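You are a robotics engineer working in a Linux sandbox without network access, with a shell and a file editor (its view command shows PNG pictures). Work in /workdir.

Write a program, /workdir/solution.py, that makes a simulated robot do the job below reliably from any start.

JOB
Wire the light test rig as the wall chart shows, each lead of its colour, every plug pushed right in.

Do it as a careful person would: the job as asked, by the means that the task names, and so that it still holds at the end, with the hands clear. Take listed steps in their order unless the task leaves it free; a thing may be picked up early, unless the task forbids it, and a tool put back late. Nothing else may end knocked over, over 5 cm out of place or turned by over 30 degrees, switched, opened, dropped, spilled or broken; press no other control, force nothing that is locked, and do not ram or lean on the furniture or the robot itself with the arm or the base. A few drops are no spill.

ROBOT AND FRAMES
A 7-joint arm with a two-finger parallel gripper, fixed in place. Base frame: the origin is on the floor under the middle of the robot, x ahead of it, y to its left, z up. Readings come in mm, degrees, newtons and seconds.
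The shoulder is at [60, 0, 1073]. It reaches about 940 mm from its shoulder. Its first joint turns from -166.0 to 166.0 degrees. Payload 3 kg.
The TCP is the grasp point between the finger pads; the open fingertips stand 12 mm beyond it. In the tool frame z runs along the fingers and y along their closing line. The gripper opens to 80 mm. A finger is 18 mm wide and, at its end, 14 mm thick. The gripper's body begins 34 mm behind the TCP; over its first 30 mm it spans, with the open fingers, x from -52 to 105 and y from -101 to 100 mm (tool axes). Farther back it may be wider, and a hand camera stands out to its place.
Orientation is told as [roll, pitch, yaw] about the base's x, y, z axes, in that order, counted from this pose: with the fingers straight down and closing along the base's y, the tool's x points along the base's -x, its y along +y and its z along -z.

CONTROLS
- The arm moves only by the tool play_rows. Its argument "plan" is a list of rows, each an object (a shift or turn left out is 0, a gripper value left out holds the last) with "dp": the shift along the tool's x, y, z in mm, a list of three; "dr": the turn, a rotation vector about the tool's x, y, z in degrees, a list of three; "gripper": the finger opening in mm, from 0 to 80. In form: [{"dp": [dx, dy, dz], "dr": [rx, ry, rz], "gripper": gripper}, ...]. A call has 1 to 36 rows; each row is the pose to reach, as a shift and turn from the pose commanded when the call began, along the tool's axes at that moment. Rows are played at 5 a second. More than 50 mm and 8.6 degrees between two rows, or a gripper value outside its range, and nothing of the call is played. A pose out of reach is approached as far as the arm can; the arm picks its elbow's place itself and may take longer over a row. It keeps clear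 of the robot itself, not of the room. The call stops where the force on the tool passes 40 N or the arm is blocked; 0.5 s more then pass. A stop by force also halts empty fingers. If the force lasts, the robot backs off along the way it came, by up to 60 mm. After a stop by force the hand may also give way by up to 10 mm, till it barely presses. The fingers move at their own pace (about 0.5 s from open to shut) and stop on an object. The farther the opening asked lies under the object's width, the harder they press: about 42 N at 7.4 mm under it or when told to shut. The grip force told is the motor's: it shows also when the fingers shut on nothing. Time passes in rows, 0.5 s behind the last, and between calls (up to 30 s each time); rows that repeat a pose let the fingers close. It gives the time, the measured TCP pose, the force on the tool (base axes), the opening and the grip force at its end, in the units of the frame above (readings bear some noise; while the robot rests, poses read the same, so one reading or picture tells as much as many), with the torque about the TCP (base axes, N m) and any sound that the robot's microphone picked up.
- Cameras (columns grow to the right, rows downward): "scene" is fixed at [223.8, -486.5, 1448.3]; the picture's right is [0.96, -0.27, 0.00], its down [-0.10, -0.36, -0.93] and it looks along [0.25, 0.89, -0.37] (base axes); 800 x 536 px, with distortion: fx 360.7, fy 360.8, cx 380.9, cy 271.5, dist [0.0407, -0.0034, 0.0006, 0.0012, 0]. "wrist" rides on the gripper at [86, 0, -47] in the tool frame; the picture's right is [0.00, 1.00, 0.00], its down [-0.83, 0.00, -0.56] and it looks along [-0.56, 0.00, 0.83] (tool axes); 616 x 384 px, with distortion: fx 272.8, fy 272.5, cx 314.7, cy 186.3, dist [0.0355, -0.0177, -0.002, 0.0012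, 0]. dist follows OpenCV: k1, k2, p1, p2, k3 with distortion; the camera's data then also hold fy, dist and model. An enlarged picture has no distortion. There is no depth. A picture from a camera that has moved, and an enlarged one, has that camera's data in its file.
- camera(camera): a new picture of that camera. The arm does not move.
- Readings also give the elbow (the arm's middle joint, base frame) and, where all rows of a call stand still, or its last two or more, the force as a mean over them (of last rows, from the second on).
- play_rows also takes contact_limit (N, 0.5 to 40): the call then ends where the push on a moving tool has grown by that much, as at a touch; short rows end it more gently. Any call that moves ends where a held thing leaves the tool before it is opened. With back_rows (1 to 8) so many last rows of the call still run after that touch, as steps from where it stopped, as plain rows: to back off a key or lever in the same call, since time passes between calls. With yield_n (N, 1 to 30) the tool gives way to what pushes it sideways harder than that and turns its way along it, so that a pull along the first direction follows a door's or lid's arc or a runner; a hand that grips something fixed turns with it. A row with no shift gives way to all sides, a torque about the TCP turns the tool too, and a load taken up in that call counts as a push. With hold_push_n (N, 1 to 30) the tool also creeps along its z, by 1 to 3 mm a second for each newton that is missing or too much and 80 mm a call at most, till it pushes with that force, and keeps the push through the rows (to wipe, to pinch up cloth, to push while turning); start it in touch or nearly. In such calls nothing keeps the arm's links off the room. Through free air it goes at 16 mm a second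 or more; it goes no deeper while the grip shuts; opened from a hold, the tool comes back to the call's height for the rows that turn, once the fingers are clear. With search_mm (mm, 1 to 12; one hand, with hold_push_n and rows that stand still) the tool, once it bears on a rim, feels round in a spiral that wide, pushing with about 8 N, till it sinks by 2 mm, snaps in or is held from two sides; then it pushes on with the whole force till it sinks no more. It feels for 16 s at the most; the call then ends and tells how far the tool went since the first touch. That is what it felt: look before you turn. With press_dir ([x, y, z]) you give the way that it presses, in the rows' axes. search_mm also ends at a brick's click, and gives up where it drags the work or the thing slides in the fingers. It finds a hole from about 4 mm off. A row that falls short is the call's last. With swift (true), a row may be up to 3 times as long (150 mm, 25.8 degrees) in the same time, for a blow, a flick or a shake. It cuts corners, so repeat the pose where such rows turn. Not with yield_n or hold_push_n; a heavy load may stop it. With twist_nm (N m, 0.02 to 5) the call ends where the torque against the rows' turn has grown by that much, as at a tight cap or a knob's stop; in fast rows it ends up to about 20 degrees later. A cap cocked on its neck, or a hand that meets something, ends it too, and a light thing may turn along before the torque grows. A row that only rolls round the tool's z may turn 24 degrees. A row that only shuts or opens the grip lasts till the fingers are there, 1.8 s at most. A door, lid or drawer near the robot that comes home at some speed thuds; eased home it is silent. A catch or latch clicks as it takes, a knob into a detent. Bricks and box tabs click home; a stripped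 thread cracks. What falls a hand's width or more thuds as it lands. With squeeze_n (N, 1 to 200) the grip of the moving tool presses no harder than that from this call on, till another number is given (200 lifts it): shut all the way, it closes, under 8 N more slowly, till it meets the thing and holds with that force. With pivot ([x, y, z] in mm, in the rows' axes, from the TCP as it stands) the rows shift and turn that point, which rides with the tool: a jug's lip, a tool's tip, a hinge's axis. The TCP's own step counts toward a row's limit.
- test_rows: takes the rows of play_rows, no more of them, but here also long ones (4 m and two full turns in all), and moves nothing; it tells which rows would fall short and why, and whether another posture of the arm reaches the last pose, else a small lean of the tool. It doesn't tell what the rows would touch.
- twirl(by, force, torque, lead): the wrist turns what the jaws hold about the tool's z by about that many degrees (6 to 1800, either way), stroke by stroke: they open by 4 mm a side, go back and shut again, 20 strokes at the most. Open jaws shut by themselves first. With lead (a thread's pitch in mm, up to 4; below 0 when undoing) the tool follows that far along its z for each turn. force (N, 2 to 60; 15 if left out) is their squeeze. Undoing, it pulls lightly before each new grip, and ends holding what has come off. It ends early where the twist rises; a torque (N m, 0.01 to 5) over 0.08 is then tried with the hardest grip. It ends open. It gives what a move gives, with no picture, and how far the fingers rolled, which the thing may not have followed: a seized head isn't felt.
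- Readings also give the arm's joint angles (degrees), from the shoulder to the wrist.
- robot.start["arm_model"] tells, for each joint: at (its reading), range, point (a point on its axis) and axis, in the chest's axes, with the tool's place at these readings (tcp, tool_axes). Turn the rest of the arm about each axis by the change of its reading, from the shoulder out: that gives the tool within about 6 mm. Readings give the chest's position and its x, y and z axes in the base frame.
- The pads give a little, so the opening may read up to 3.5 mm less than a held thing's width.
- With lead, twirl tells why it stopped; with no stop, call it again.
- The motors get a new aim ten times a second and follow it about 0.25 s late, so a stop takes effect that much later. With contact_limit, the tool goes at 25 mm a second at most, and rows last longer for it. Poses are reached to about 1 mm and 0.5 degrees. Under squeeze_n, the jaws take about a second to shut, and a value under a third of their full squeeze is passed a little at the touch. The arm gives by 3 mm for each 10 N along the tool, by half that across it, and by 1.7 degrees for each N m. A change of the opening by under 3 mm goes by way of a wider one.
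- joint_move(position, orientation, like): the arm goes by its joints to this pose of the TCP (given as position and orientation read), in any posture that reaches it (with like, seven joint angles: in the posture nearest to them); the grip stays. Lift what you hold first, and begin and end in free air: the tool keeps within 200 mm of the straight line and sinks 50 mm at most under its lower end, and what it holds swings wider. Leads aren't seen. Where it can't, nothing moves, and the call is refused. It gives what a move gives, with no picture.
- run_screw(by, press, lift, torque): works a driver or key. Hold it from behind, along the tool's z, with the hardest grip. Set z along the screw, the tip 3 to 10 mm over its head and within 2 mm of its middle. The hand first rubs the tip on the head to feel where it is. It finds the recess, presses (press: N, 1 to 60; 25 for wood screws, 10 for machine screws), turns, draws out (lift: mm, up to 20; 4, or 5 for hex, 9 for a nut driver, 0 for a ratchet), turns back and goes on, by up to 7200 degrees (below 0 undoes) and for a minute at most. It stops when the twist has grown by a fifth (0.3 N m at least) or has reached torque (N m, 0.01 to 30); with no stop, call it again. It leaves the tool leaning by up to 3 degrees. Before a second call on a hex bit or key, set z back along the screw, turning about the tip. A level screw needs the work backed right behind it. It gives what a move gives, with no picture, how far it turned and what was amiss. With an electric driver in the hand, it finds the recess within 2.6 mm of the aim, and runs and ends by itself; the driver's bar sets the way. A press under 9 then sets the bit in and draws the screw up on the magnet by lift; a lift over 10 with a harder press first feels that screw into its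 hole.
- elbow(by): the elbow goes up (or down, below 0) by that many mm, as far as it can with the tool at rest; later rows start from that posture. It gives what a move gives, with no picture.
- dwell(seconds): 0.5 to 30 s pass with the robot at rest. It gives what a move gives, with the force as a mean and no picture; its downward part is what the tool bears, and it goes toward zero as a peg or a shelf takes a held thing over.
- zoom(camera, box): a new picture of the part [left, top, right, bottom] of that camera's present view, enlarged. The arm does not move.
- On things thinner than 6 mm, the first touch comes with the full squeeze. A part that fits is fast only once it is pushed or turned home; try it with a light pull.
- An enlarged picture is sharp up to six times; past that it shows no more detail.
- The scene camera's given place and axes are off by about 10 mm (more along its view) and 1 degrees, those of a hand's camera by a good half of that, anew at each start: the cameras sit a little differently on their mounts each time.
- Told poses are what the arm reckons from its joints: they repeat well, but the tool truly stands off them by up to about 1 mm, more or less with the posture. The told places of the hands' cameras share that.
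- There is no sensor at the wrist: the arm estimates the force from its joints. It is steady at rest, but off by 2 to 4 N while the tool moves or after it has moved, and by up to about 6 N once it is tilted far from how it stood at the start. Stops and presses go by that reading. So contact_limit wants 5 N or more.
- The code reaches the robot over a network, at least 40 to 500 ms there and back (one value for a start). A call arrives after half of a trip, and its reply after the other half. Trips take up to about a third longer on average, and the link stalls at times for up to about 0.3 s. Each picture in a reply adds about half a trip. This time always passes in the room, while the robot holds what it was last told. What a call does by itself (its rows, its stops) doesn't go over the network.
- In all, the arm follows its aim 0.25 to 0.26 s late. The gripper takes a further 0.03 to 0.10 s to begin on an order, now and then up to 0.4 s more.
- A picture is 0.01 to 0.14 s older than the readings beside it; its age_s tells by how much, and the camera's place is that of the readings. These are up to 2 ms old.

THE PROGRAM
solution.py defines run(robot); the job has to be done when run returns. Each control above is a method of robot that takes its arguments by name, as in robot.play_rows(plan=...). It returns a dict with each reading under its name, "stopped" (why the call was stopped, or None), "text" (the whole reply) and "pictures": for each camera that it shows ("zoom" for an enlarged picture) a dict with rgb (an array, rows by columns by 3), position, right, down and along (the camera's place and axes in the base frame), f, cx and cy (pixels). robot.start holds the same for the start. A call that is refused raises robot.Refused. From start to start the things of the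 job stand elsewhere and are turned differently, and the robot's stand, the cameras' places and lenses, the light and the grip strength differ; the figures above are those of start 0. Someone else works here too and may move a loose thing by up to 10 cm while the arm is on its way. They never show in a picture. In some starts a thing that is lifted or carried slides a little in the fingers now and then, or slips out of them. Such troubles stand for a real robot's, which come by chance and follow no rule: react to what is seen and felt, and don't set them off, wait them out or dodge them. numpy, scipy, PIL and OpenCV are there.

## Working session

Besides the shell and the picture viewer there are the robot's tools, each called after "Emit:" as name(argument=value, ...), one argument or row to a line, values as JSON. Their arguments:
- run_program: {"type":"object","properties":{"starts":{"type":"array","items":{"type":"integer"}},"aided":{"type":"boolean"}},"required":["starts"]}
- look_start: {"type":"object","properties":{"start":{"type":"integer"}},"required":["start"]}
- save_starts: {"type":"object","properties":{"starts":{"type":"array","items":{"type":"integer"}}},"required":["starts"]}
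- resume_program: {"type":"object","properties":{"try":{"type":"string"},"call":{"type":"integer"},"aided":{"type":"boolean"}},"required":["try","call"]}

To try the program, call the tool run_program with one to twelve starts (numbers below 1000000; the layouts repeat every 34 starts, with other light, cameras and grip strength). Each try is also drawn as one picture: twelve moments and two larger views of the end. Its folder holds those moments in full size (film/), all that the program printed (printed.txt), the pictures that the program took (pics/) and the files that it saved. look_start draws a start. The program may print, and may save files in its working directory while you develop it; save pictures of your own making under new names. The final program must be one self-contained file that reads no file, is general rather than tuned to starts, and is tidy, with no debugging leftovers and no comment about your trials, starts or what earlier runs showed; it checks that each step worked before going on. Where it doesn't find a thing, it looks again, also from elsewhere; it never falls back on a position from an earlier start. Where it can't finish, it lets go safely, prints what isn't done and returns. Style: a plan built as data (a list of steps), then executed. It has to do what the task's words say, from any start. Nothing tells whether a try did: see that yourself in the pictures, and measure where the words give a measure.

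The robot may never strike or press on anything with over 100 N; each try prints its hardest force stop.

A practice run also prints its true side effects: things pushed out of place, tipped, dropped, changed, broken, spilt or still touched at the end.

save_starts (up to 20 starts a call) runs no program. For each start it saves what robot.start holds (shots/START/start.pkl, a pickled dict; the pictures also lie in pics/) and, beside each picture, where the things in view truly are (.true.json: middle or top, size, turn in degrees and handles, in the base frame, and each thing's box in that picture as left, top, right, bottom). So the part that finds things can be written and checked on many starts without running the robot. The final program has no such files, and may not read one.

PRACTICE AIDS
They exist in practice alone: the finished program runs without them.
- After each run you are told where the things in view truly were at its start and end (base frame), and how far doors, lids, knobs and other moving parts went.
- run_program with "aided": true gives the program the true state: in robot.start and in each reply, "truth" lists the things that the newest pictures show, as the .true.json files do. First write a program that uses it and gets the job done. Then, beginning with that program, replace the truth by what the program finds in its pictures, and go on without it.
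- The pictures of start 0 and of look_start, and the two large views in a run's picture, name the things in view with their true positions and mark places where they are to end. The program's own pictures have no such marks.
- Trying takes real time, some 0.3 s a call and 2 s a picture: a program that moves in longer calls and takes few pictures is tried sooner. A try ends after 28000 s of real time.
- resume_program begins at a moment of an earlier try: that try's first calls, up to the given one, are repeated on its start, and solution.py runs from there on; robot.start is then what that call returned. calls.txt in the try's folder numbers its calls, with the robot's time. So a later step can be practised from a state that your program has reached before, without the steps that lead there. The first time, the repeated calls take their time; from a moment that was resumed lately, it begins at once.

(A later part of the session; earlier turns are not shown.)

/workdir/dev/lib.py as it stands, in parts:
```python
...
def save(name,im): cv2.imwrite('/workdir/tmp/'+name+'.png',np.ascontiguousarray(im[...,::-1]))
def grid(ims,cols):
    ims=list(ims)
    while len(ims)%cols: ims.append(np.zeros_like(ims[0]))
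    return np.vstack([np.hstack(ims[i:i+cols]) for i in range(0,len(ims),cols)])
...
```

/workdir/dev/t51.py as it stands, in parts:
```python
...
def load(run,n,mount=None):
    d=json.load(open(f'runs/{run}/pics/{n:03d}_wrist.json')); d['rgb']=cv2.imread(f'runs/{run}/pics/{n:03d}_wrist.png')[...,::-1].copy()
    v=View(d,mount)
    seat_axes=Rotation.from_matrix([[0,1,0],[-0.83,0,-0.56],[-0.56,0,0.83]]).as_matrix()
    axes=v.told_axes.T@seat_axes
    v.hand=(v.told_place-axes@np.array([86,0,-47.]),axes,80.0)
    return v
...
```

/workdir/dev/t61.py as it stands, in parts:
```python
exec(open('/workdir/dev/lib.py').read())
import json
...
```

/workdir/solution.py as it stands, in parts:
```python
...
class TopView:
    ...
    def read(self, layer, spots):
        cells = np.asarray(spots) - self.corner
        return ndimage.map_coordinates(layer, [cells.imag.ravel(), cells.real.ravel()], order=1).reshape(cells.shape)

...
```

View /workdir/tmp/a.png

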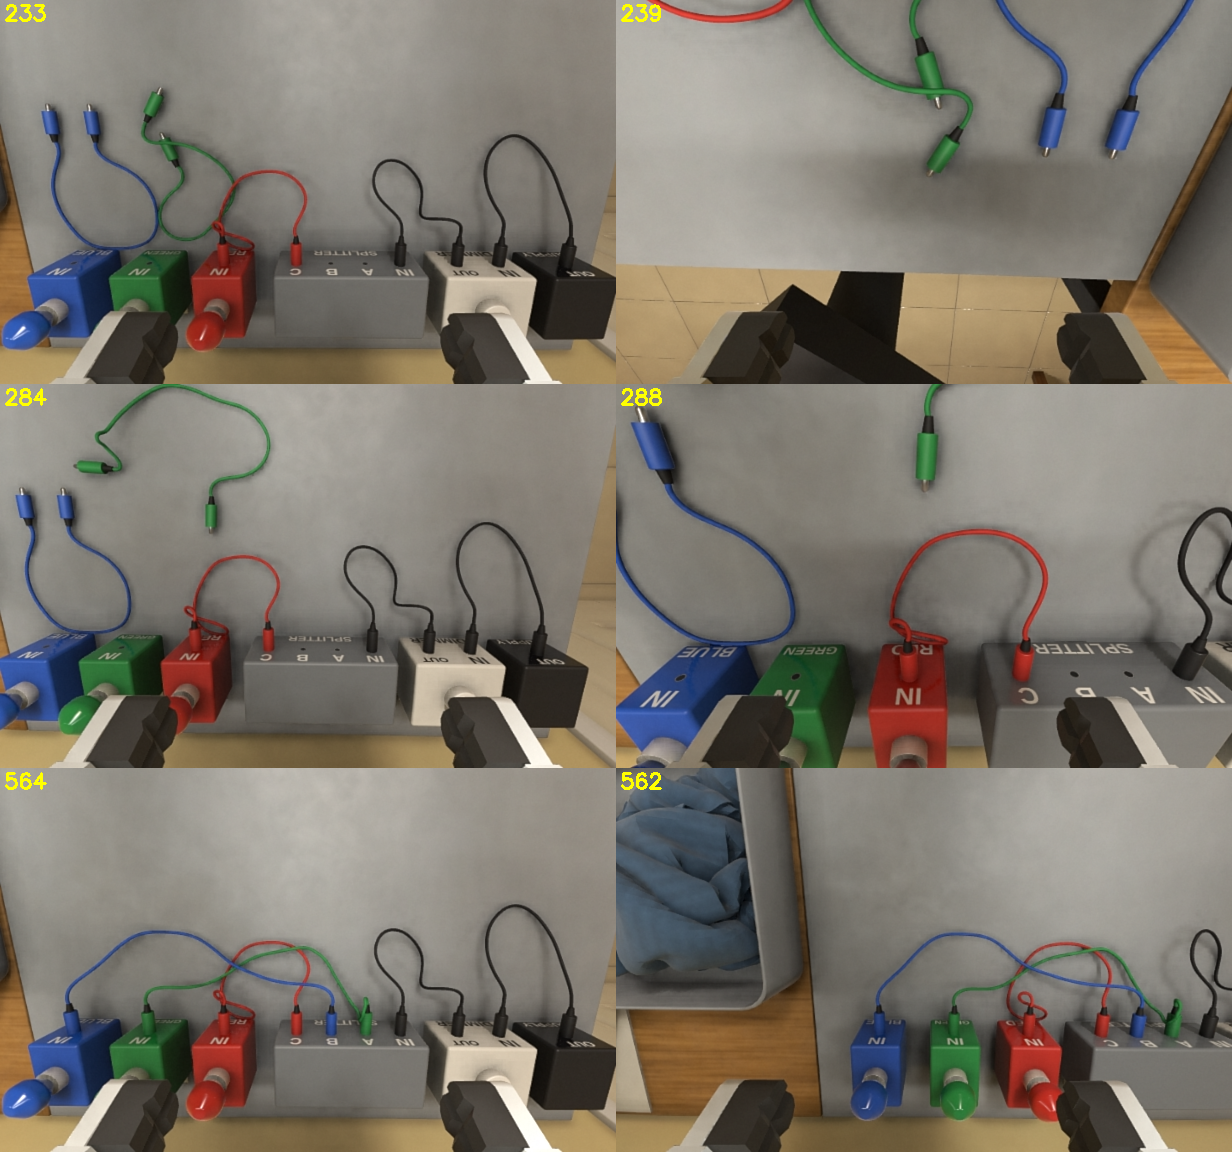

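Emit:
run_program(
  starts=[424,425,426,427,428,429,431,434,435,437,439,441],
)

```text
start 424: the program ran to its end; ended at 881 s after 409 calls; force stops 0; side effects: none; picture: runs/043_start424/film.png
truly, at the start (base frame, mm): black test lead middle [184.0, 601.0, 743.0]; black barrel plug middle [140.0, 512.0, 747.0], turned 169.0 degrees; black barrel plug middle [191.0, 502.0, 747.0], turned 169.0 degrees; black test lead middle [244.0, 481.0, 745.0]; black barrel plug middle [158.0, 431.0, 747.0], turned 134.0 degrees; black barrel plug middle [193.0, 396.0, 747.0], turned 136.0 degrees; green test lead middle [470.0, 195.0, 743.0]; green barrel plug middle [356.0, 153.0, 747.0], turned 123.0 degrees; green barrel plug middle [384.0, 110.0, 747.0], turned 123.0 degrees; blue test lead middle [585.0, 231.0, 743.0]; blue barrel plug middle [495.0, 175.0, 747.0], turned 171.0 degrees; blue barrel plug middle [546.0, 167.0, 747.0], turned 171.0 degrees; red test lead middle [297.0, 452.0, 743.0]; red barrel plug middle [222.0, 357.0, 747.0], turned 154.0 degrees; red barrel plug middle [269.0, 334.0, 747.0], turned 153.0 degrees
truly, at the end (base frame, mm): black test lead middle [186.0, 558.0, 766.0]; black barrel plug middle [269.0, 602.0, 782.0], turned -45.0 degrees; black barrel plug middle [209.0, 661.0, 782.0], turned -43.0 degrees; black test lead middle [267.0, 472.0, 763.0]; black barrel plug middle [357.0, 514.0, 782.0], turned -45.0 degrees; black barrel plug middle [306.0, 565.0, 783.0], turned -45.0 degrees; green test lead middle [417.0, 316.0, 760.0]; green barrel plug middle [582.0, 289.0, 782.0], turned -45.0 degrees; green barrel plug middle [388.0, 483.0, 782.0], turned -45.0 degrees; blue test lead middle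 [485.0, 306.0, 771.0]; blue barrel plug middle [649.0, 221.0, 782.0], turned 120.0 degrees; blue barrel plug middle [419.0, 452.0, 782.0], turned -45.0 degrees; red test lead middle [405.0, 347.0, 759.0]; red barrel plug middle [450.0, 421.0, 782.0], turned -45.0 degrees; red barrel plug middle [515.0, 356.0, 782.0], turned -46.0 degrees
truly, parts that move: door lever turns from 0 (shut) to 40 (open) degrees: -0 at the start, -0 to -0 on the way, -0 at the end
The rig is wired as the chart shows.

start 425: the program ran to its end; ended at 807 s after 367 calls; force stops 0; side effects: none; picture: runs/043_start425/film.png
truly, at the start (base frame, mm): black test lead middle [157.0, 640.0, 743.0]; black barrel plug middle [58.0, 634.0, 747.0], turned 109.0 degrees; black barrel plug middle [75.0, 585.0, 747.0], turned 109.0 degrees; black test lead middle [249.0, 624.0, 743.0]; black barrel plug middle [180.0, 553.0, 747.0], turned 151.0 degrees; black barrel plug middle [226.0, 528.0, 747.0], turned 152.0 degrees; green test lead middle [457.0, 361.0, 743.0]; green barrel plug middle [337.0, 358.0, 747.0], turned 103.0 degrees; green barrel plug middle [349.0, 308.0, 747.0], turned 104.0 degrees; blue test lead middle [489.0, 333.0, 743.0]; blue barrel plug middle [385.0, 266.0, 747.0], turned 131.0 degrees; blue barrel plug middle [425.0, 235.0, 747.0], turned 134.0 degrees; red test lead middle [360.0, 545.0, 743.0]; red barrel plug middle [252.0, 491.0, 747.0], turned 129.0 degrees; red barrel plug middle [285.0, 451.0, 747.0], turned 129.0 degrees
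truly, at the end (base frame, mm): black test lead middle [174.0, 707.0, 762.0]; black barrel plug middle [269.0, 743.0, 782.0], turned -46.0 degrees; black barrel plug middle [209.0, 803.0, 782.0], turned -45.0 degrees; black test lead middle [271.0, 611.0, 762.0]; black barrel plug middle [356.0, 656.0, 782.0], turned -45.0 degrees; black barrel plug middle [305.0, 706.0, 783.0], turned -45.0 degrees; green test lead middle [427.0, 470.0, 772.0]; green barrel plug middle [582.0, 430.0, 782.0], turned -45.0 degrees; green barrel plug middle [387.0, 624.0, 781.0], turned 137.0 degrees; blue test lead middle [500.0, 430.0, 781.0]; blue barrel plug middle [649.0, 363.0, 782.0], turned -45.0 degrees; blue barrel plug middle [419.0, 593.0, 782.0], turned -45.0 degrees; red test lead middle [409.0, 502.0, 762.0]; red barrel plug middle [515.0, 497.0, 782.0], turned -45.0 degrees; red barrel plug middle [450.0, 562.0, 782.0], turned -45.0 degrees
truly, parts that move: door lever turns from 0 (shut) to 40 (open) degrees: -0 at the start, -0 to -0 on the way, -0 at the end
The rig is wired as the chart shows.

start 426: the program ran to its end; ended at 763 s after 362 calls; force stops 0; side effects: none; picture: runs/043_start426/film.png
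truly, at the start (base frame, mm): black test lead middle [217.0, 624.0, 743.0]; black barrel plug middle [146.0, 554.0, 747.0], turned 150.0 degrees; black barrel plug middle [191.0, 528.0, 747.0], turned 150.0 degrees; black test lead middle [403.0, 430.0, 743.0]; black barrel plug middle [303.0, 428.0, 747.0], turned 106.0 degrees; black barrel plug middle [318.0, 378.0, 747.0], turned 106.0 degrees; green test lead middle [544.0, 201.0, 744.0]; green barrel plug middle [428.0, 167.0, 747.0], turned 120.0 degrees; green barrel plug middle [453.0, 123.0, 747.0], turned 117.0 degrees; blue test lead middle [659.0, 187.0, 744.0]; blue barrel plug middle [596.0, 86.0, 747.0], turned 160.0 degrees; blue barrel plug middle [644.0, 66.0, 747.0], turned 162.0 degrees; red test lead middle [506.0, 356.0, 743.0]; red barrel plug middle [390.0, 328.0, 747.0], turned 117.0 degrees; red barrel plug middle [413.0, 283.0, 747.0], turned 117.0 degrees
truly, at the end (base frame, mm): black test lead middle [246.0, 565.0, 763.0]; black barrel plug middle [340.0, 602.0, 782.0], turned -45.0 degrees; black barrel plug middle [280.0, 661.0, 782.0], turned -45.0 degrees; black test lead middle [341.0, 470.0, 761.0]; black barrel plug middle [427.0, 514.0, 782.0], turned -45.0 degrees; black barrel plug middle [376.0, 565.0, 782.0], turned -45.0 degrees; green test lead middle [520.0, 312.0, 765.0]; green barrel plug middle [653.0, 289.0, 782.0], turned -45.0 degrees; green barrel plug middle [458.0, 483.0, 782.0], turned 135.0 degrees; blue test lead middle [546.0, 287.0, 766.0]; blue barrel plug middle [720.0, 221.0, 782.0], turned -45.0 degrees; blue barrel plug middle [489.0, 452.0, 782.0], turned -45.0 degrees; red test lead middle [479.0, 340.0, 769.0]; red barrel plug middle [586.0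, 356.0, 782.0], turned -45.0 degrees; red barrel plug middle [521.0, 421.0, 782.0], turned 135.0 degrees
The rig is wired as the chart shows.

start 427: the program ran to its end; ended at 1015 s after 425 calls; force stops 0; side effects: none; picture: runs/043_start427/film.png
truly, at the start (base frame, mm): black test lead middle [267.0, 579.0, 743.0]; black barrel plug middle [207.0, 500.0, 747.0], turned 158.0 degrees; black barrel plug middle [255.0, 480.0, 747.0], turned 158.0 degrees; black test lead middle [310.0, 423.0, 743.0]; black barrel plug middle [216.0, 391.0, 747.0], turned 124.0 degrees; black barrel plug middle [245.0, 348.0, 747.0], turned 124.0 degrees; green test lead middle [479.0, 266.0, 743.0]; green barrel plug middle [399.0, 173.0, 747.0], turned 149.0 degrees; green barrel plug middle [447.0, 151.0, 747.0], turned 149.0 degrees; blue test lead middle [658.0, 231.0, 743.0]; blue barrel plug middle [559.0, 185.0, 747.0], turned 162.0 degrees; blue barrel plug middle [608.0, 170.0, 747.0], turned 162.0 degrees; red test lead middle [503.0, 333.0, 743.0]; red barrel plug middle [390.0, 313.0, 747.0], turned 113.0 degrees; red barrel plug middle [394.0, 276.0, 747.0], turned 109.0 degrees
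truly, at the end (base frame, mm): black test lead middle [246.0, 564.0, 763.0]; black barrel plug middle [339.0, 602.0, 782.0], turned -45.0 degrees; black barrel plug middle [280.0, 661.0, 782.0], turned -45.0 degrees; black test lead middle [338.0, 472.0, 762.0]; black barrel plug middle [427.0, 514.0, 782.0], turned -45.0 degrees; black barrel plug middle [376.0, 565.0, 782.0], turned -45.0 degrees; green test lead middle [511.0, 343.0, 767.0]; green barrel plug middle [653.0, 288.0, 783.0], turned -45.0 degrees; green barrel plug middle [458.0, 483.0, 782.0], turned -44.0 degrees; blue test lead middle [592.0, 315.0, 779.0]; blue barrel plug middle [490.0, 452.0, 782.0], turned -44.0 degrees; blue barrel plug middle [720.0, 221.0, 782.0], turned -45.0 degrees; red test lead middle [478.0, 315.0, 765.0]; red barrel plug middle [586.0, 356.0, 782.0], turned -45.0 degrees; red barrel plug middle [521.0, 421.0, 782.0], turned 135.0 degrees
truly, parts that move: door lever turns from 0 (shut) to 40 (open) degrees: -0 at the start, -0 to -0 on the way, -0 at the end
The rig is wired as the chart shows.

start 428: the program ran to its end; ended at 804 s after 387 calls; force stops 0; side effects: none; picture: runs/043_start428/film.png
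truly, at the start (base frame, mm): black test lead middle [186.0, 636.0, 743.0]; black barrel plug middle [106.0, 610.0, 747.0], turned 111.0 degrees; black barrel plug middle [125.0, 562.0, 747.0], turned 111.0 degrees; black test lead middle [296.0, 502.0, 743.0]; black barrel plug middle [208.0, 456.0, 747.0], turned 133.0 degrees; black barrel plug middle [243.0, 418.0, 747.0], turned 133.0 degrees; green test lead middle [386.0, 315.0, 743.0]; green barrel plug middle [345.0, 201.0, 747.0], turned 173.0 degrees; green barrel plug middle [396.0, 194.0, 747.0], turned 173.0 degrees; blue test lead middle [550.0, 236.0, 743.0]; blue barrel plug middle [451.0, 172.0, 747.0], turned 137.0 degrees; blue barrel plug middle [489.0, 137.0, 747.0], turned 137.0 degrees; red test lead middle [283.0, 347.0, 745.0]; red barrel plug middle [164.0, 376.0, 747.0], turned 136.0 degrees; red barrel plug middle [201.0, 340.0, 747.0], turned 136.0 degrees; blue t-shirt middle [650.0, -10.0, 788.0], its own corners (two of the hem, then the upper outer ends) [[578.0, 51.0, 748.0], [671.0, -4.0, 746.0], [502.0, -45.0, 756.0], [643.0, 81.0, 745.0]], the middle of its top edge [706.0, -111.0, 748.0], 12% lying open
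truly, at the end (base frame, mm): black test lead middle [159.0, 594.0, 765.0]; black barrel plug middle [234.0, 637.0, 782.0], turned -45.0 degrees; black barrel plug middle [174.0, 697.0, 782.0], turned -45.0 degrees; black test lead middle [233.0, 507.0, 763.0]; black barrel plug middle [321.0, 549.0, 783.0], turned -45.0 degrees; black barrel plug middle [270.0, 600.0, 782.0], turned -45.0 degrees; green test lead middle [392.0, 380.0, 769.0]; green barrel plug middle [352.0, 518.0, 782.0], turned -45.0 degrees; green barrel plug middle [547.0, 324.0, 782.0], turned -45.0 degrees; blue test lead middle [441.0, 316.0, 760.0]; blue barrel plug middle [614.0, 257.0, 782.0], turned -45.0 degrees; blue barrel plug middle [383.0, 487.0, 783.0], turned -45.0 degrees; red test lead middle [379.0, 401.0, 760.0]; red barrel plug middle [479.0, 391.0, 782.0], turned -45.0 degrees; red barrel plug middle [414.0, 456.0, 782.0], turned -45.0 degrees; blue t-shirt middle [650.0, -10.0, 788.0], its own corners (two of the hem, then the upper outer ends) [[578.0, 51.0, 748.0], [671.0, -4.0, 746.0], [502.0, -45.0, 756.0], [643.0, 81.0, 745.0]], the middle of its top edge [706.0, -111.0, 748.0], 12% lying open
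The rig is wired as the chart shows.

start 429: the program ran to its end; ended at 735 s after 367 calls; force stops 0; side effects: none; picture: runs/043_start429/film.png
truly, at the start (base frame, mm): black test lead middle [244.0, 681.0, 743.0]; black barrel plug middle [150.0, 648.0, 747.0], turned 125.0 degrees; black barrel plug middle [180.0, 605.0, 747.0], turned 125.0 degrees; black test lead middle [417.0, 627.0, 743.0]; black barrel plug middle [337.0, 588.0, 747.0], turned 134.0 degrees; black barrel plug middle [373.0, 551.0, 747.0], turned 134.0 degrees; green test lead middle [613.0, 353.0, 743.0]; green barrel plug middle [494.0, 351.0, 747.0], turned 100.0 degrees; green barrel plug middle [503.0, 302.0, 747.0], turned 110.0 degrees; blue test lead middle [662.0, 265.0, 743.0]; blue barrel plug middle [552.0, 218.0, 747.0], turned 124.0 degrees; blue barrel plug middle [580.0, 175.0, 747.0], turned 126.0 degrees; red test lead middle [465.0, 447.0, 743.0]; red barrel plug middle [344.0, 452.0, 747.0], turned 100.0 degrees; red barrel plug middle [353.0, 401.0, 747.0], turned 100.0 degrees
truly, at the end (base frame, mm): black test lead middle [281.0, 671.0, 762.0]; black barrel plug middle [375.0, 708.0, 782.0], turned -45.0 degrees; black barrel plug middle [316.0, 767.0, 782.0], turned -45.0 degrees; black test lead middle [389.0, 578.0, 770.0]; black barrel plug middle [463.0, 620.0, 782.0], turned -45.0 degrees; black barrel plug middle [412.0, 671.0, 782.0], turned 135.0 degrees; green test lead middle [540.0, 433.0, 774.0]; green barrel plug middle [688.0, 395.0, 782.0], turned -45.0 degrees; green barrel plug middle [494.0, 589.0, 783.0], turned 135.0 degrees; blue test lead middle [601.0, 391.0, 783.0]; blue barrel plug middle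 [755.0, 327.0, 782.0], turned -44.0 degrees; blue barrel plug middle [525.0, 558.0, 783.0], turned -44.0 degrees; red test lead middle [520.0, 454.0, 769.0]; red barrel plug middle [621.0, 462.0, 782.0], turned -45.0 degrees; red barrel plug middle [556.0, 527.0, 782.0], turned -45.0 degrees
The rig is wired as the chart shows.

start 431: the program ran to its end; ended at 951 s after 407 calls; force stops 0; side effects: none; picture: runs/043_start431/film.png
truly, at the start (base frame, mm): black test lead middle [149.0, 648.0, 746.0]; black barrel plug middle [52.0, 648.0, 747.0], turned 111.0 degrees; black barrel plug middle [63.0, 589.0, 748.0], turned 108.0 degrees; black test lead middle [161.0, 656.0, 743.0]; black barrel plug middle [115.0, 567.0, 747.0], turned 168.0 degrees; black barrel plug middle [166.0, 558.0, 747.0], turned 166.0 degrees; green test lead middle [382.0, 422.0, 743.0]; green barrel plug middle [289.0, 345.0, 747.0], turned 139.0 degrees; green barrel plug middle [327.0, 313.0, 747.0], turned 149.0 degrees; blue test lead middle [469.0, 400.0, 743.0]; blue barrel plug middle [425.0, 287.0, 747.0], turned 170.0 degrees; blue barrel plug middle [476.0, 279.0, 747.0], turned 172.0 degrees; red test lead middle [279.0, 512.0, 743.0]; red barrel plug middle [179.0, 444.0, 747.0], turned 137.0 degrees; red barrel plug middle [217.0, 409.0, 747.0], turned 137.0 degrees
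truly, at the end (base frame, mm): black test lead middle [175.0, 706.0, 762.0]; black barrel plug middle [269.0, 743.0, 782.0], turned -46.0 degrees; black barrel plug middle [209.0, 803.0, 782.0], turned -45.0 degrees; black test lead middle [306.0, 604.0, 771.0]; black barrel plug middle [356.0, 656.0, 782.0], turned -45.0 degrees; black barrel plug middle [305.0, 707.0, 782.0], turned 134.0 degrees; green test lead middle [425.0, 471.0, 763.0]; green barrel plug middle [582.0, 430.0, 782.0], turned -45.0 degrees; green barrel plug middle [388.0, 625.0, 782.0], turned -45.0 degrees; blue test lead middle [482.0, 427.0, 758.0]; blue barrel plug middle [649.0, 363.0, 783.0], turned -46.0 degrees; blue barrel plug middle [419.0, 594.0, 782.0], turned -45.0 degrees; red test lead middle [450.0, 492.0, 757.0]; red barrel plug middle [515.0, 497.0, 782.0], turned -45.0 degrees; red barrel plug middle [450.0, 562.0, 782.0], turned 135.0 degrees
truly, parts that move: door lever turns from 0 (shut) to 40 (open) degrees: -0 at the start, -0 to -0 on the way, -0 at the end
The rig is wired as the chart shows.

start 434: the program ran to its end; ended at 998 s after 432 calls; force stops 0; side effects: none; picture: runs/043_start434/film.png
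truly, at the start (base frame, mm): black test lead middle [188.0, 641.0, 743.0]; black barrel plug middle [102.0, 590.0, 747.0], turned 136.0 degrees; black barrel plug middle [139.0, 554.0, 747.0], turned 136.0 degrees; black test lead middle [415.0, 608.0, 743.0]; black barrel plug middle [315.0, 619.0, 747.0], turned 99.0 degrees; black barrel plug middle [325.0, 568.0, 747.0], turned 99.0 degrees; green test lead middle [613.0, 429.0, 743.0]; green barrel plug middle [550.0, 365.0, 747.0], turned 171.0 degrees; green barrel plug middle [601.0, 357.0, 747.0], turned 171.0 degrees; blue test lead middle [656.0, 243.0, 743.0]; blue barrel plug middle [588.0, 143.0, 747.0], turned 158.0 degrees; blue barrel plug middle [636.0, 124.0, 747.0], turned 158.0 degrees; red test lead middle [476.0, 537.0, 743.0]; red barrel plug middle [373.0, 485.0, 747.0], turned 169.0 degrees; red barrel plug middle [424.0, 475.0, 747.0], turned 169.0 degrees
truly, at the end (base frame, mm): black test lead middle [281.0, 671.0, 762.0]; black barrel plug middle [375.0, 708.0, 782.0], turned -45.0 degrees; black barrel plug middle [315.0, 767.0, 782.0], turned -45.0 degrees; black test lead middle [375.0, 577.0, 761.0]; black barrel plug middle [463.0, 620.0, 782.0], turned -45.0 degrees; black barrel plug middle [412.0, 671.0, 782.0], turned -45.0 degrees; green test lead middle [532.0, 442.0, 753.0]; green barrel plug middle [688.0, 395.0, 782.0], turned -45.0 degrees; green barrel plug middle [494.0, 589.0, 782.0], turned -45.0 degrees; blue test lead middle [589.0, 386.0, 762.0]; blue barrel plug middle [525.0, 558.0, 782.0], turned -45.0 degrees; blue barrel plug middle [755.0, 327.0, 782.0], turned -45.0 degrees; red test lead middle [513.0, 473.0, 760.0]; red barrel plug middle [556.0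, 527.0, 782.0], turned -45.0 degrees; red barrel plug middle [621.0, 462.0, 782.0], turned -45.0 degrees
The rig is wired as the chart shows.

start 435: the program ran to its end; ended at 1031 s after 410 calls; force stops 0; side effects: none; picture: runs/043_start435/film.png
truly, at the start (base frame, mm): black test lead middle [220.0, 741.0, 743.0]; black barrel plug middle [132.0, 699.0, 747.0], turned 156.0 degrees; black barrel plug middle [179.0, 678.0, 747.0], turned 156.0 degrees; black test lead middle [283.0, 541.0, 743.0]; black barrel plug middle [216.0, 468.0, 747.0], turned 152.0 degrees; black barrel plug middle [262.0, 444.0, 747.0], turned 152.0 degrees; green test lead middle [481.0, 328.0, 743.0]; green barrel plug middle [391.0, 247.0, 747.0], turned 144.0 degrees; green barrel plug middle [433.0, 217.0, 747.0], turned 144.0 degrees; blue test lead middle [639.0, 316.0, 743.0]; blue barrel plug middle [557.0, 266.0, 747.0], turned 124.0 degrees; blue barrel plug middle [586.0, 223.0, 747.0], turned 124.0 degrees; red test lead middle [427.0, 528.0, 743.0]; red barrel plug middle [325.0, 485.0, 747.0], turned 146.0 degrees; red barrel plug middle [368.0, 456.0, 747.0], turned 146.0 degrees; blue t-shirt middle [721.0, 61.0, 788.0], its own corners (two of the hem, then the upper outer ends) [[649.0, 121.0, 748.0], [742.0, 67.0, 746.0], [573.0, 26.0, 756.0], [714.0, 152.0, 745.0]], the middle of its top edge [776.0, -41.0, 748.0], 12% lying open
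truly, at the end (base frame, mm): black test lead middle [231.0, 681.0, 766.0]; black barrel plug middle [245.0, 767.0, 782.0], turned -45.0 degrees; black barrel plug middle [304.0, 708.0, 781.0], turned -46.0 degrees; black test lead middle [303.0, 578.0, 762.0]; black barrel plug middle [392.0, 620.0, 782.0], turned -45.0 degrees; black barrel plug middle [341.0, 671.0, 782.0], turned -45.0 degrees; green test lead middle [468.0, 416.0, 762.0]; green barrel plug middle [617.0, 395.0, 782.0], turned -45.0 degrees; green barrel plug middle [423.0, 589.0, 782.0], turned 135.0 degrees; blue test lead middle [537.0, 398.0, 768.0]; blue barrel plug middle [685.0, 328.0, 782.0], turned -45.0 degrees; blue barrel plug middle [454.0, 558.0, 782.0], turned -45.0 degrees; red test lead middle [475.0, 468.0, 768.0]; red barrel plug middle [485.0, 527.0, 782.0], turned -45.0 degrees; red barrel plug middle [550.0, 462.0, 782.0], turned -45.0 degrees; blue t-shirt middle [721.0, 61.0, 788.0], its own corners (two of the hem, then the upper outer ends) [[649.0, 121.0, 748.0], [742.0, 67.0, 746.0], [573.0, 26.0, 756.0], [714.0, 152.0, 745.0]], the middle of its top edge [776.0, -41.0, 748.0], 12% lying open
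The rig is wired as the chart shows.

start 437: the program ran to its end; ended at 790 s after 384 calls; force stops 0; side effects: none; picture: runs/043_start437/film.png
truly, at the start (base frame, mm): black test lead middle [140.0, 680.0, 743.0]; black barrel plug middle [41.0, 688.0, 747.0], turned 101.0 degrees; black barrel plug middle [51.0, 637.0, 747.0], turned 101.0 degrees; black test lead middle [280.0, 675.0, 743.0]; black barrel plug middle [237.0, 588.0, 747.0], turned 167.0 degrees; black barrel plug middle [288.0, 576.0, 747.0], turned 167.0 degrees; green test lead middle [510.0, 449.0, 743.0]; green barrel plug middle [442.0, 373.0, 747.0], turned 151.0 degrees; green barrel plug middle [487.0, 347.0, 747.0], turned 151.0 degrees; blue test lead middle [597.0, 231.0, 743.0]; blue barrel plug middle [487.0, 203.0, 747.0], turned 104.0 degrees; blue barrel plug middle [499.0, 154.0, 747.0], turned 104.0 degrees; red test lead middle [306.0, 536.0, 743.0]; red barrel plug middle [239.0, 436.0, 747.0], turned 159.0 degrees; red barrel plug middle [288.0, 417.0, 747.0], turned 159.0 degrees; blue t-shirt middle [685.0, 96.0, 788.0], its own corners (two of the hem, then the upper outer ends) [[613.0, 157.0, 748.0], [706.0, 102.0, 746.0], [537.0, 61.0, 756.0], [679.0, 187.0, 745.0]], the middle of its top edge [741.0, -5.0, 748.0], 12% lying open
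truly, at the end (base frame, mm): black test lead middle [174.0, 707.0, 763.0]; black barrel plug middle [269.0, 743.0, 782.0], turned -45.0 degrees; black barrel plug middle [209.0, 803.0, 782.0], turned -46.0 degrees; black test lead middle [272.0, 610.0, 762.0]; black barrel plug middle [357.0, 656.0, 782.0], turned -45.0 degrees; black barrel plug middle [306.0, 707.0, 782.0], turned -45.0 degrees; green test lead middle [423.0, 464.0, 754.0]; green barrel plug middle [582.0, 430.0, 782.0], turned -45.0 degrees; green barrel plug middle [388.0, 625.0, 782.0], turned -45.0 degrees; blue test lead middle [487.0, 421.0, 762.0]; blue barrel plug middle [419.0, 593.0, 782.0], turned -45.0 degrees; blue barrel plug middle [649.0, 363.0, 782.0], turned -45.0 degrees; red test lead middle [446.0, 533.0, 757.0]; red barrel plug middle [515.0, 497.0, 782.0], turned -45.0 degrees; red barrel plug middle [450.0, 562.0, 782.0], turned 135.0 degrees; blue t-shirt middle [685.0, 96.0, 788.0], its own corners (two of the hem, then the upper outer ends) [[613.0, 157.0, 748.0], [706.0, 102.0, 746.0], [537.0, 61.0, 756.0], [679.0, 187.0, 745.0]], the middle of its top edge [741.0, -5.0, 748.0], 12% lying open
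truly, parts that move: door lever turns from 0 (shut) to 40 (open) degrees: -0 at the start, -0 to -0 on the way, -0 at the end
The rig is wired as the chart shows.

start 439: the program ran to its end; ended at 797 s after 391 calls; force stops 0; side effects: none; picture: runs/043_start439/film.png
truly, at the start (base frame, mm): black test lead middle [253.0, 672.0, 743.0]; black barrel plug middle [185.0, 600.0, 747.0], turned 152.0 degrees; black barrel plug middle [231.0, 575.0, 747.0], turned 152.0 degrees; black test lead middle [286.0, 479.0, 743.0]; black barrel plug middle [206.0, 419.0, 747.0], turned 142.0 degrees; black barrel plug middle [247.0, 387.0, 747.0], turned 142.0 degrees; green test lead middle [505.0, 436.0, 744.0]; green barrel plug middle [441.0, 337.0, 747.0], turned 161.0 degrees; green barrel plug middle [491.0, 320.0, 747.0], turned 161.0 degrees; blue test lead middle [540.0, 287.0, 743.0]; blue barrel plug middle [450.0, 207.0, 747.0], turned 144.0 degrees; blue barrel plug middle [491.0, 177.0, 747.0], turned 143.0 degrees; red test lead middle [460.0, 458.0, 742.0]; red barrel plug middle [364.0, 393.0, 747.0], turned 139.0 degrees; red barrel plug middle [403.0, 359.0, 747.0], turned 139.0 degrees; blue t-shirt middle [756.0, 25.0, 788.0], its own corners (two of the hem, then the upper outer ends) [[684.0, 86.0, 748.0], [777.0, 31.0, 746.0], [608.0, -10.0, 756.0], [749.0, 116.0, 745.0]], the middle of its top edge [812.0, -76.0, 748.0], 12% lying open
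truly, at the end (base frame, mm): black test lead middle [245.0, 636.0, 763.0]; black barrel plug middle [339.0, 673.0, 783.0], turned -45.0 degrees; black barrel plug middle [280.0, 732.0, 782.0], turned -45.0 degrees; black test lead middle [338.0, 543.0, 762.0]; black barrel plug middle [427.0, 585.0, 782.0], turned -45.0 degrees; black barrel plug middle [376.0, 636.0, 782.0], turned -46.0 degrees; green test lead middle [531.0, 436.0, 766.0]; green barrel plug middle [458.0, 554.0, 782.0], turned -45.0 degrees; green barrel plug middle [653.0, 359.0, 783.0], turned -46.0 degrees; blue test lead middle [547.0, 349.0, 762.0]; blue barrel plug middle [720.0, 292.0, 782.0], turned -45.0 degrees; blue barrel plug middle [489.0, 523.0, 782.0], turned -46.0 degrees; red test lead middle [484.0, 434.0, 763.0]; red barrel plug middle [586.0, 427.0, 782.0], turned -45.0 degrees; red barrel plug middle [521.0, 492.0, 782.0], turned -45.0 degrees; blue t-shirt middle [756.0, 25.0, 788.0], its own corners (two of the hem, then the upper outer ends) [[684.0, 86.0, 748.0], [777.0, 31.0, 746.0], [608.0, -10.0, 756.0], [749.0, 116.0, 745.0]], the middle of its top edge [812.0, -76.0, 748.0], 12% lying open
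truly, parts that move: door lever turns from 0 (shut) to 40 (open) degrees: -0 at the start, -0 to -0 on the way, -0 at the end
The rig is wired as the chart shows.

start 441: the program ran to its end; ended at 892 s after 395 calls; force stops 0; side effects: none; picture: runs/043_start441/film.png
truly, at the start (base frame, mm): black test lead middle [732.0, 369.0, 743.0]; black barrel plug middle [648.0, 379.0, 747.0], turned 85.0 degrees; black barrel plug middle [643.0, 328.0, 747.0], turned 85.0 degrees; black test lead middle [666.0, 301.0, 743.0]; black barrel plug middle [563.0, 311.0, 747.0], turned 125.0 degrees; black barrel plug middle [592.0, 269.0, 747.0], turned 125.0 degrees; green test lead middle [719.0, -42.0, 743.0]; green barrel plug middle [619.0, -28.0, 747.0], turned 80.0 degrees; green barrel plug middle [610.0, -78.0, 747.0], turned 80.0 degrees; blue test lead middle [704.0, -165.0, 743.0]; blue barrel plug middle [586.0, -126.0, 747.0], turned 98.0 degrees; blue barrel plug middle [594.0, -177.0, 747.0], turned 98.0 degrees; red test lead middle [731.0, 113.0, 743.0]; red barrel plug middle [641.0, 152.0, 747.0], turned 86.0 degrees; red barrel plug middle [638.0, 100.0, 747.0], turned 86.0 degrees
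truly, at the end (base frame, mm): black test lead middle [682.0, 357.0, 764.0]; black barrel plug middle [766.0, 336.0, 782.0], turned -90.0 degrees; black barrel plug middle [766.0, 420.0, 782.0], turned -91.0 degrees; black test lead middle [683.0, 248.0, 763.0]; black barrel plug middle [766.0, 284.0, 782.0], turned -90.0 degrees; black barrel plug middle [766.0, 212.0, 782.0], turned -90.0 degrees; green test lead middle [710.0, 29.0, 758.0]; green barrel plug middle [766.0, -107.0, 782.0], turned -90.0 degrees; green barrel plug middle [766.0, 168.0, 782.0], turned -90.0 degrees; blue test lead middle [685.0, -37.0, 757.0]; blue barrel plug middle [766.0, -202.0, 782.0], turned -90.0 degrees; blue barrel plug middle [766.0, 124.0, 782.0], turned -90.0 degrees; red test lead middle [709.0, 66.0, 758.0]; red barrel plug middle [766.0, -12.0, 782.0], turned -90.0 degrees; red barrel plug middle [766.0, 80.0, 782.0], turned -90.0 degrees
truly, parts that move: door lever turns from 0 (shut) to 40 (open) degrees: -0 at the start, -0 to -0 on the way, -0 at the end
The rig is wired as the chart shows.
```

```bash
cd /workdir; cmp solution.py runs/043_start441/solution.py && cmp solution.py runs/042_start409/solution.py && echo same file; grep -n -i "open(\|pickle\|truth\|imwrite\|debug\|trial\|start [0-9]" solution.py; grep -h "" runs/04[23]_*/printed.txt | sort | uniq -c; python3 - <<'P'
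exec(open('/workdir/dev/lib.py').read())
tiles=[]
for d in sorted(glob.glob('runs/043_start*')):
    fs=sorted(glob.glob(d+'/pics/*_wrist.png'))
    end=cv2.imread(fs[-2])[...,::-1][110:370]
    along=[json.load(open(f[:-4]+'.json'))['along'][2] for f in fs[:14]]
    chart=cv2.imread(fs[int(np.argmax(along))])[...,::-1][::-1,::-1][60:330]
    t=np.vstack([cv2.resize(chart,(400,175),interpolation=cv2.INTER_AREA),cv2.resize(end[::-1,::-1],(400,169),interpolation=cv2.INTER_AREA)]).copy()
    cv2.putText(t,d[-3:],(4,18),0,.6,(255,0,255),2); tiles.append(t)
save('a',grid(tiles,4))
P
```

```text
same file
     24 The rig is wired as the chart shows.
      1 green lead from splitter A to green IN: the plug did not snap in; looking again
```

View /workdir/tmp/a.png

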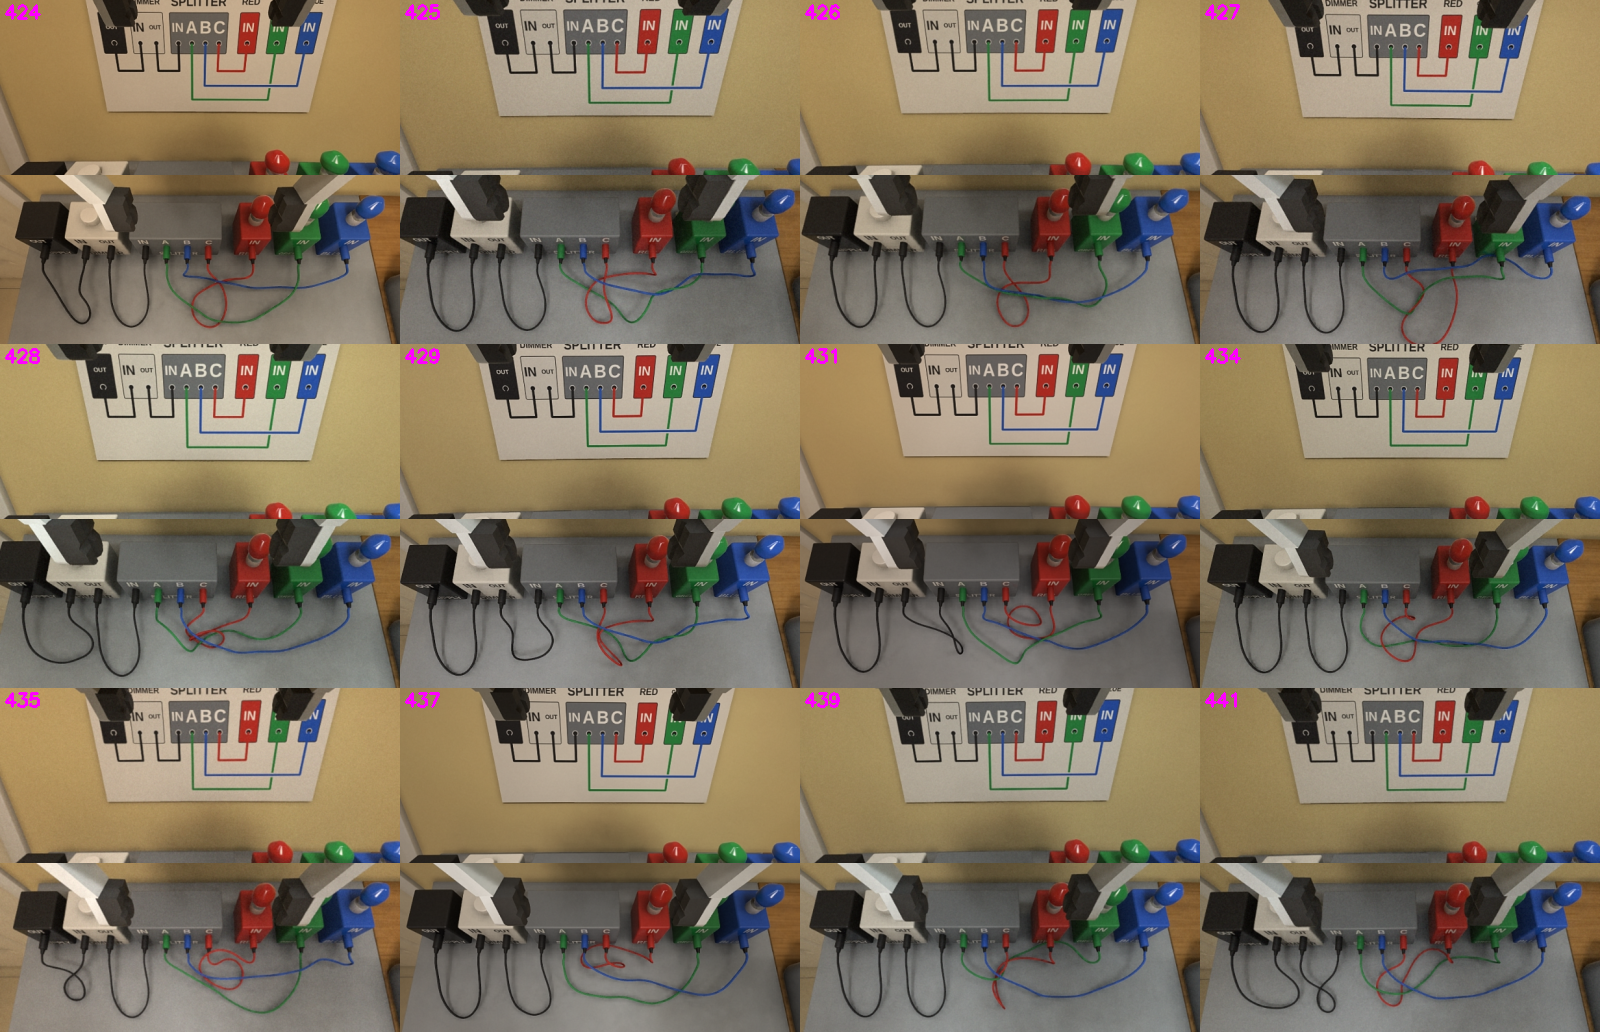

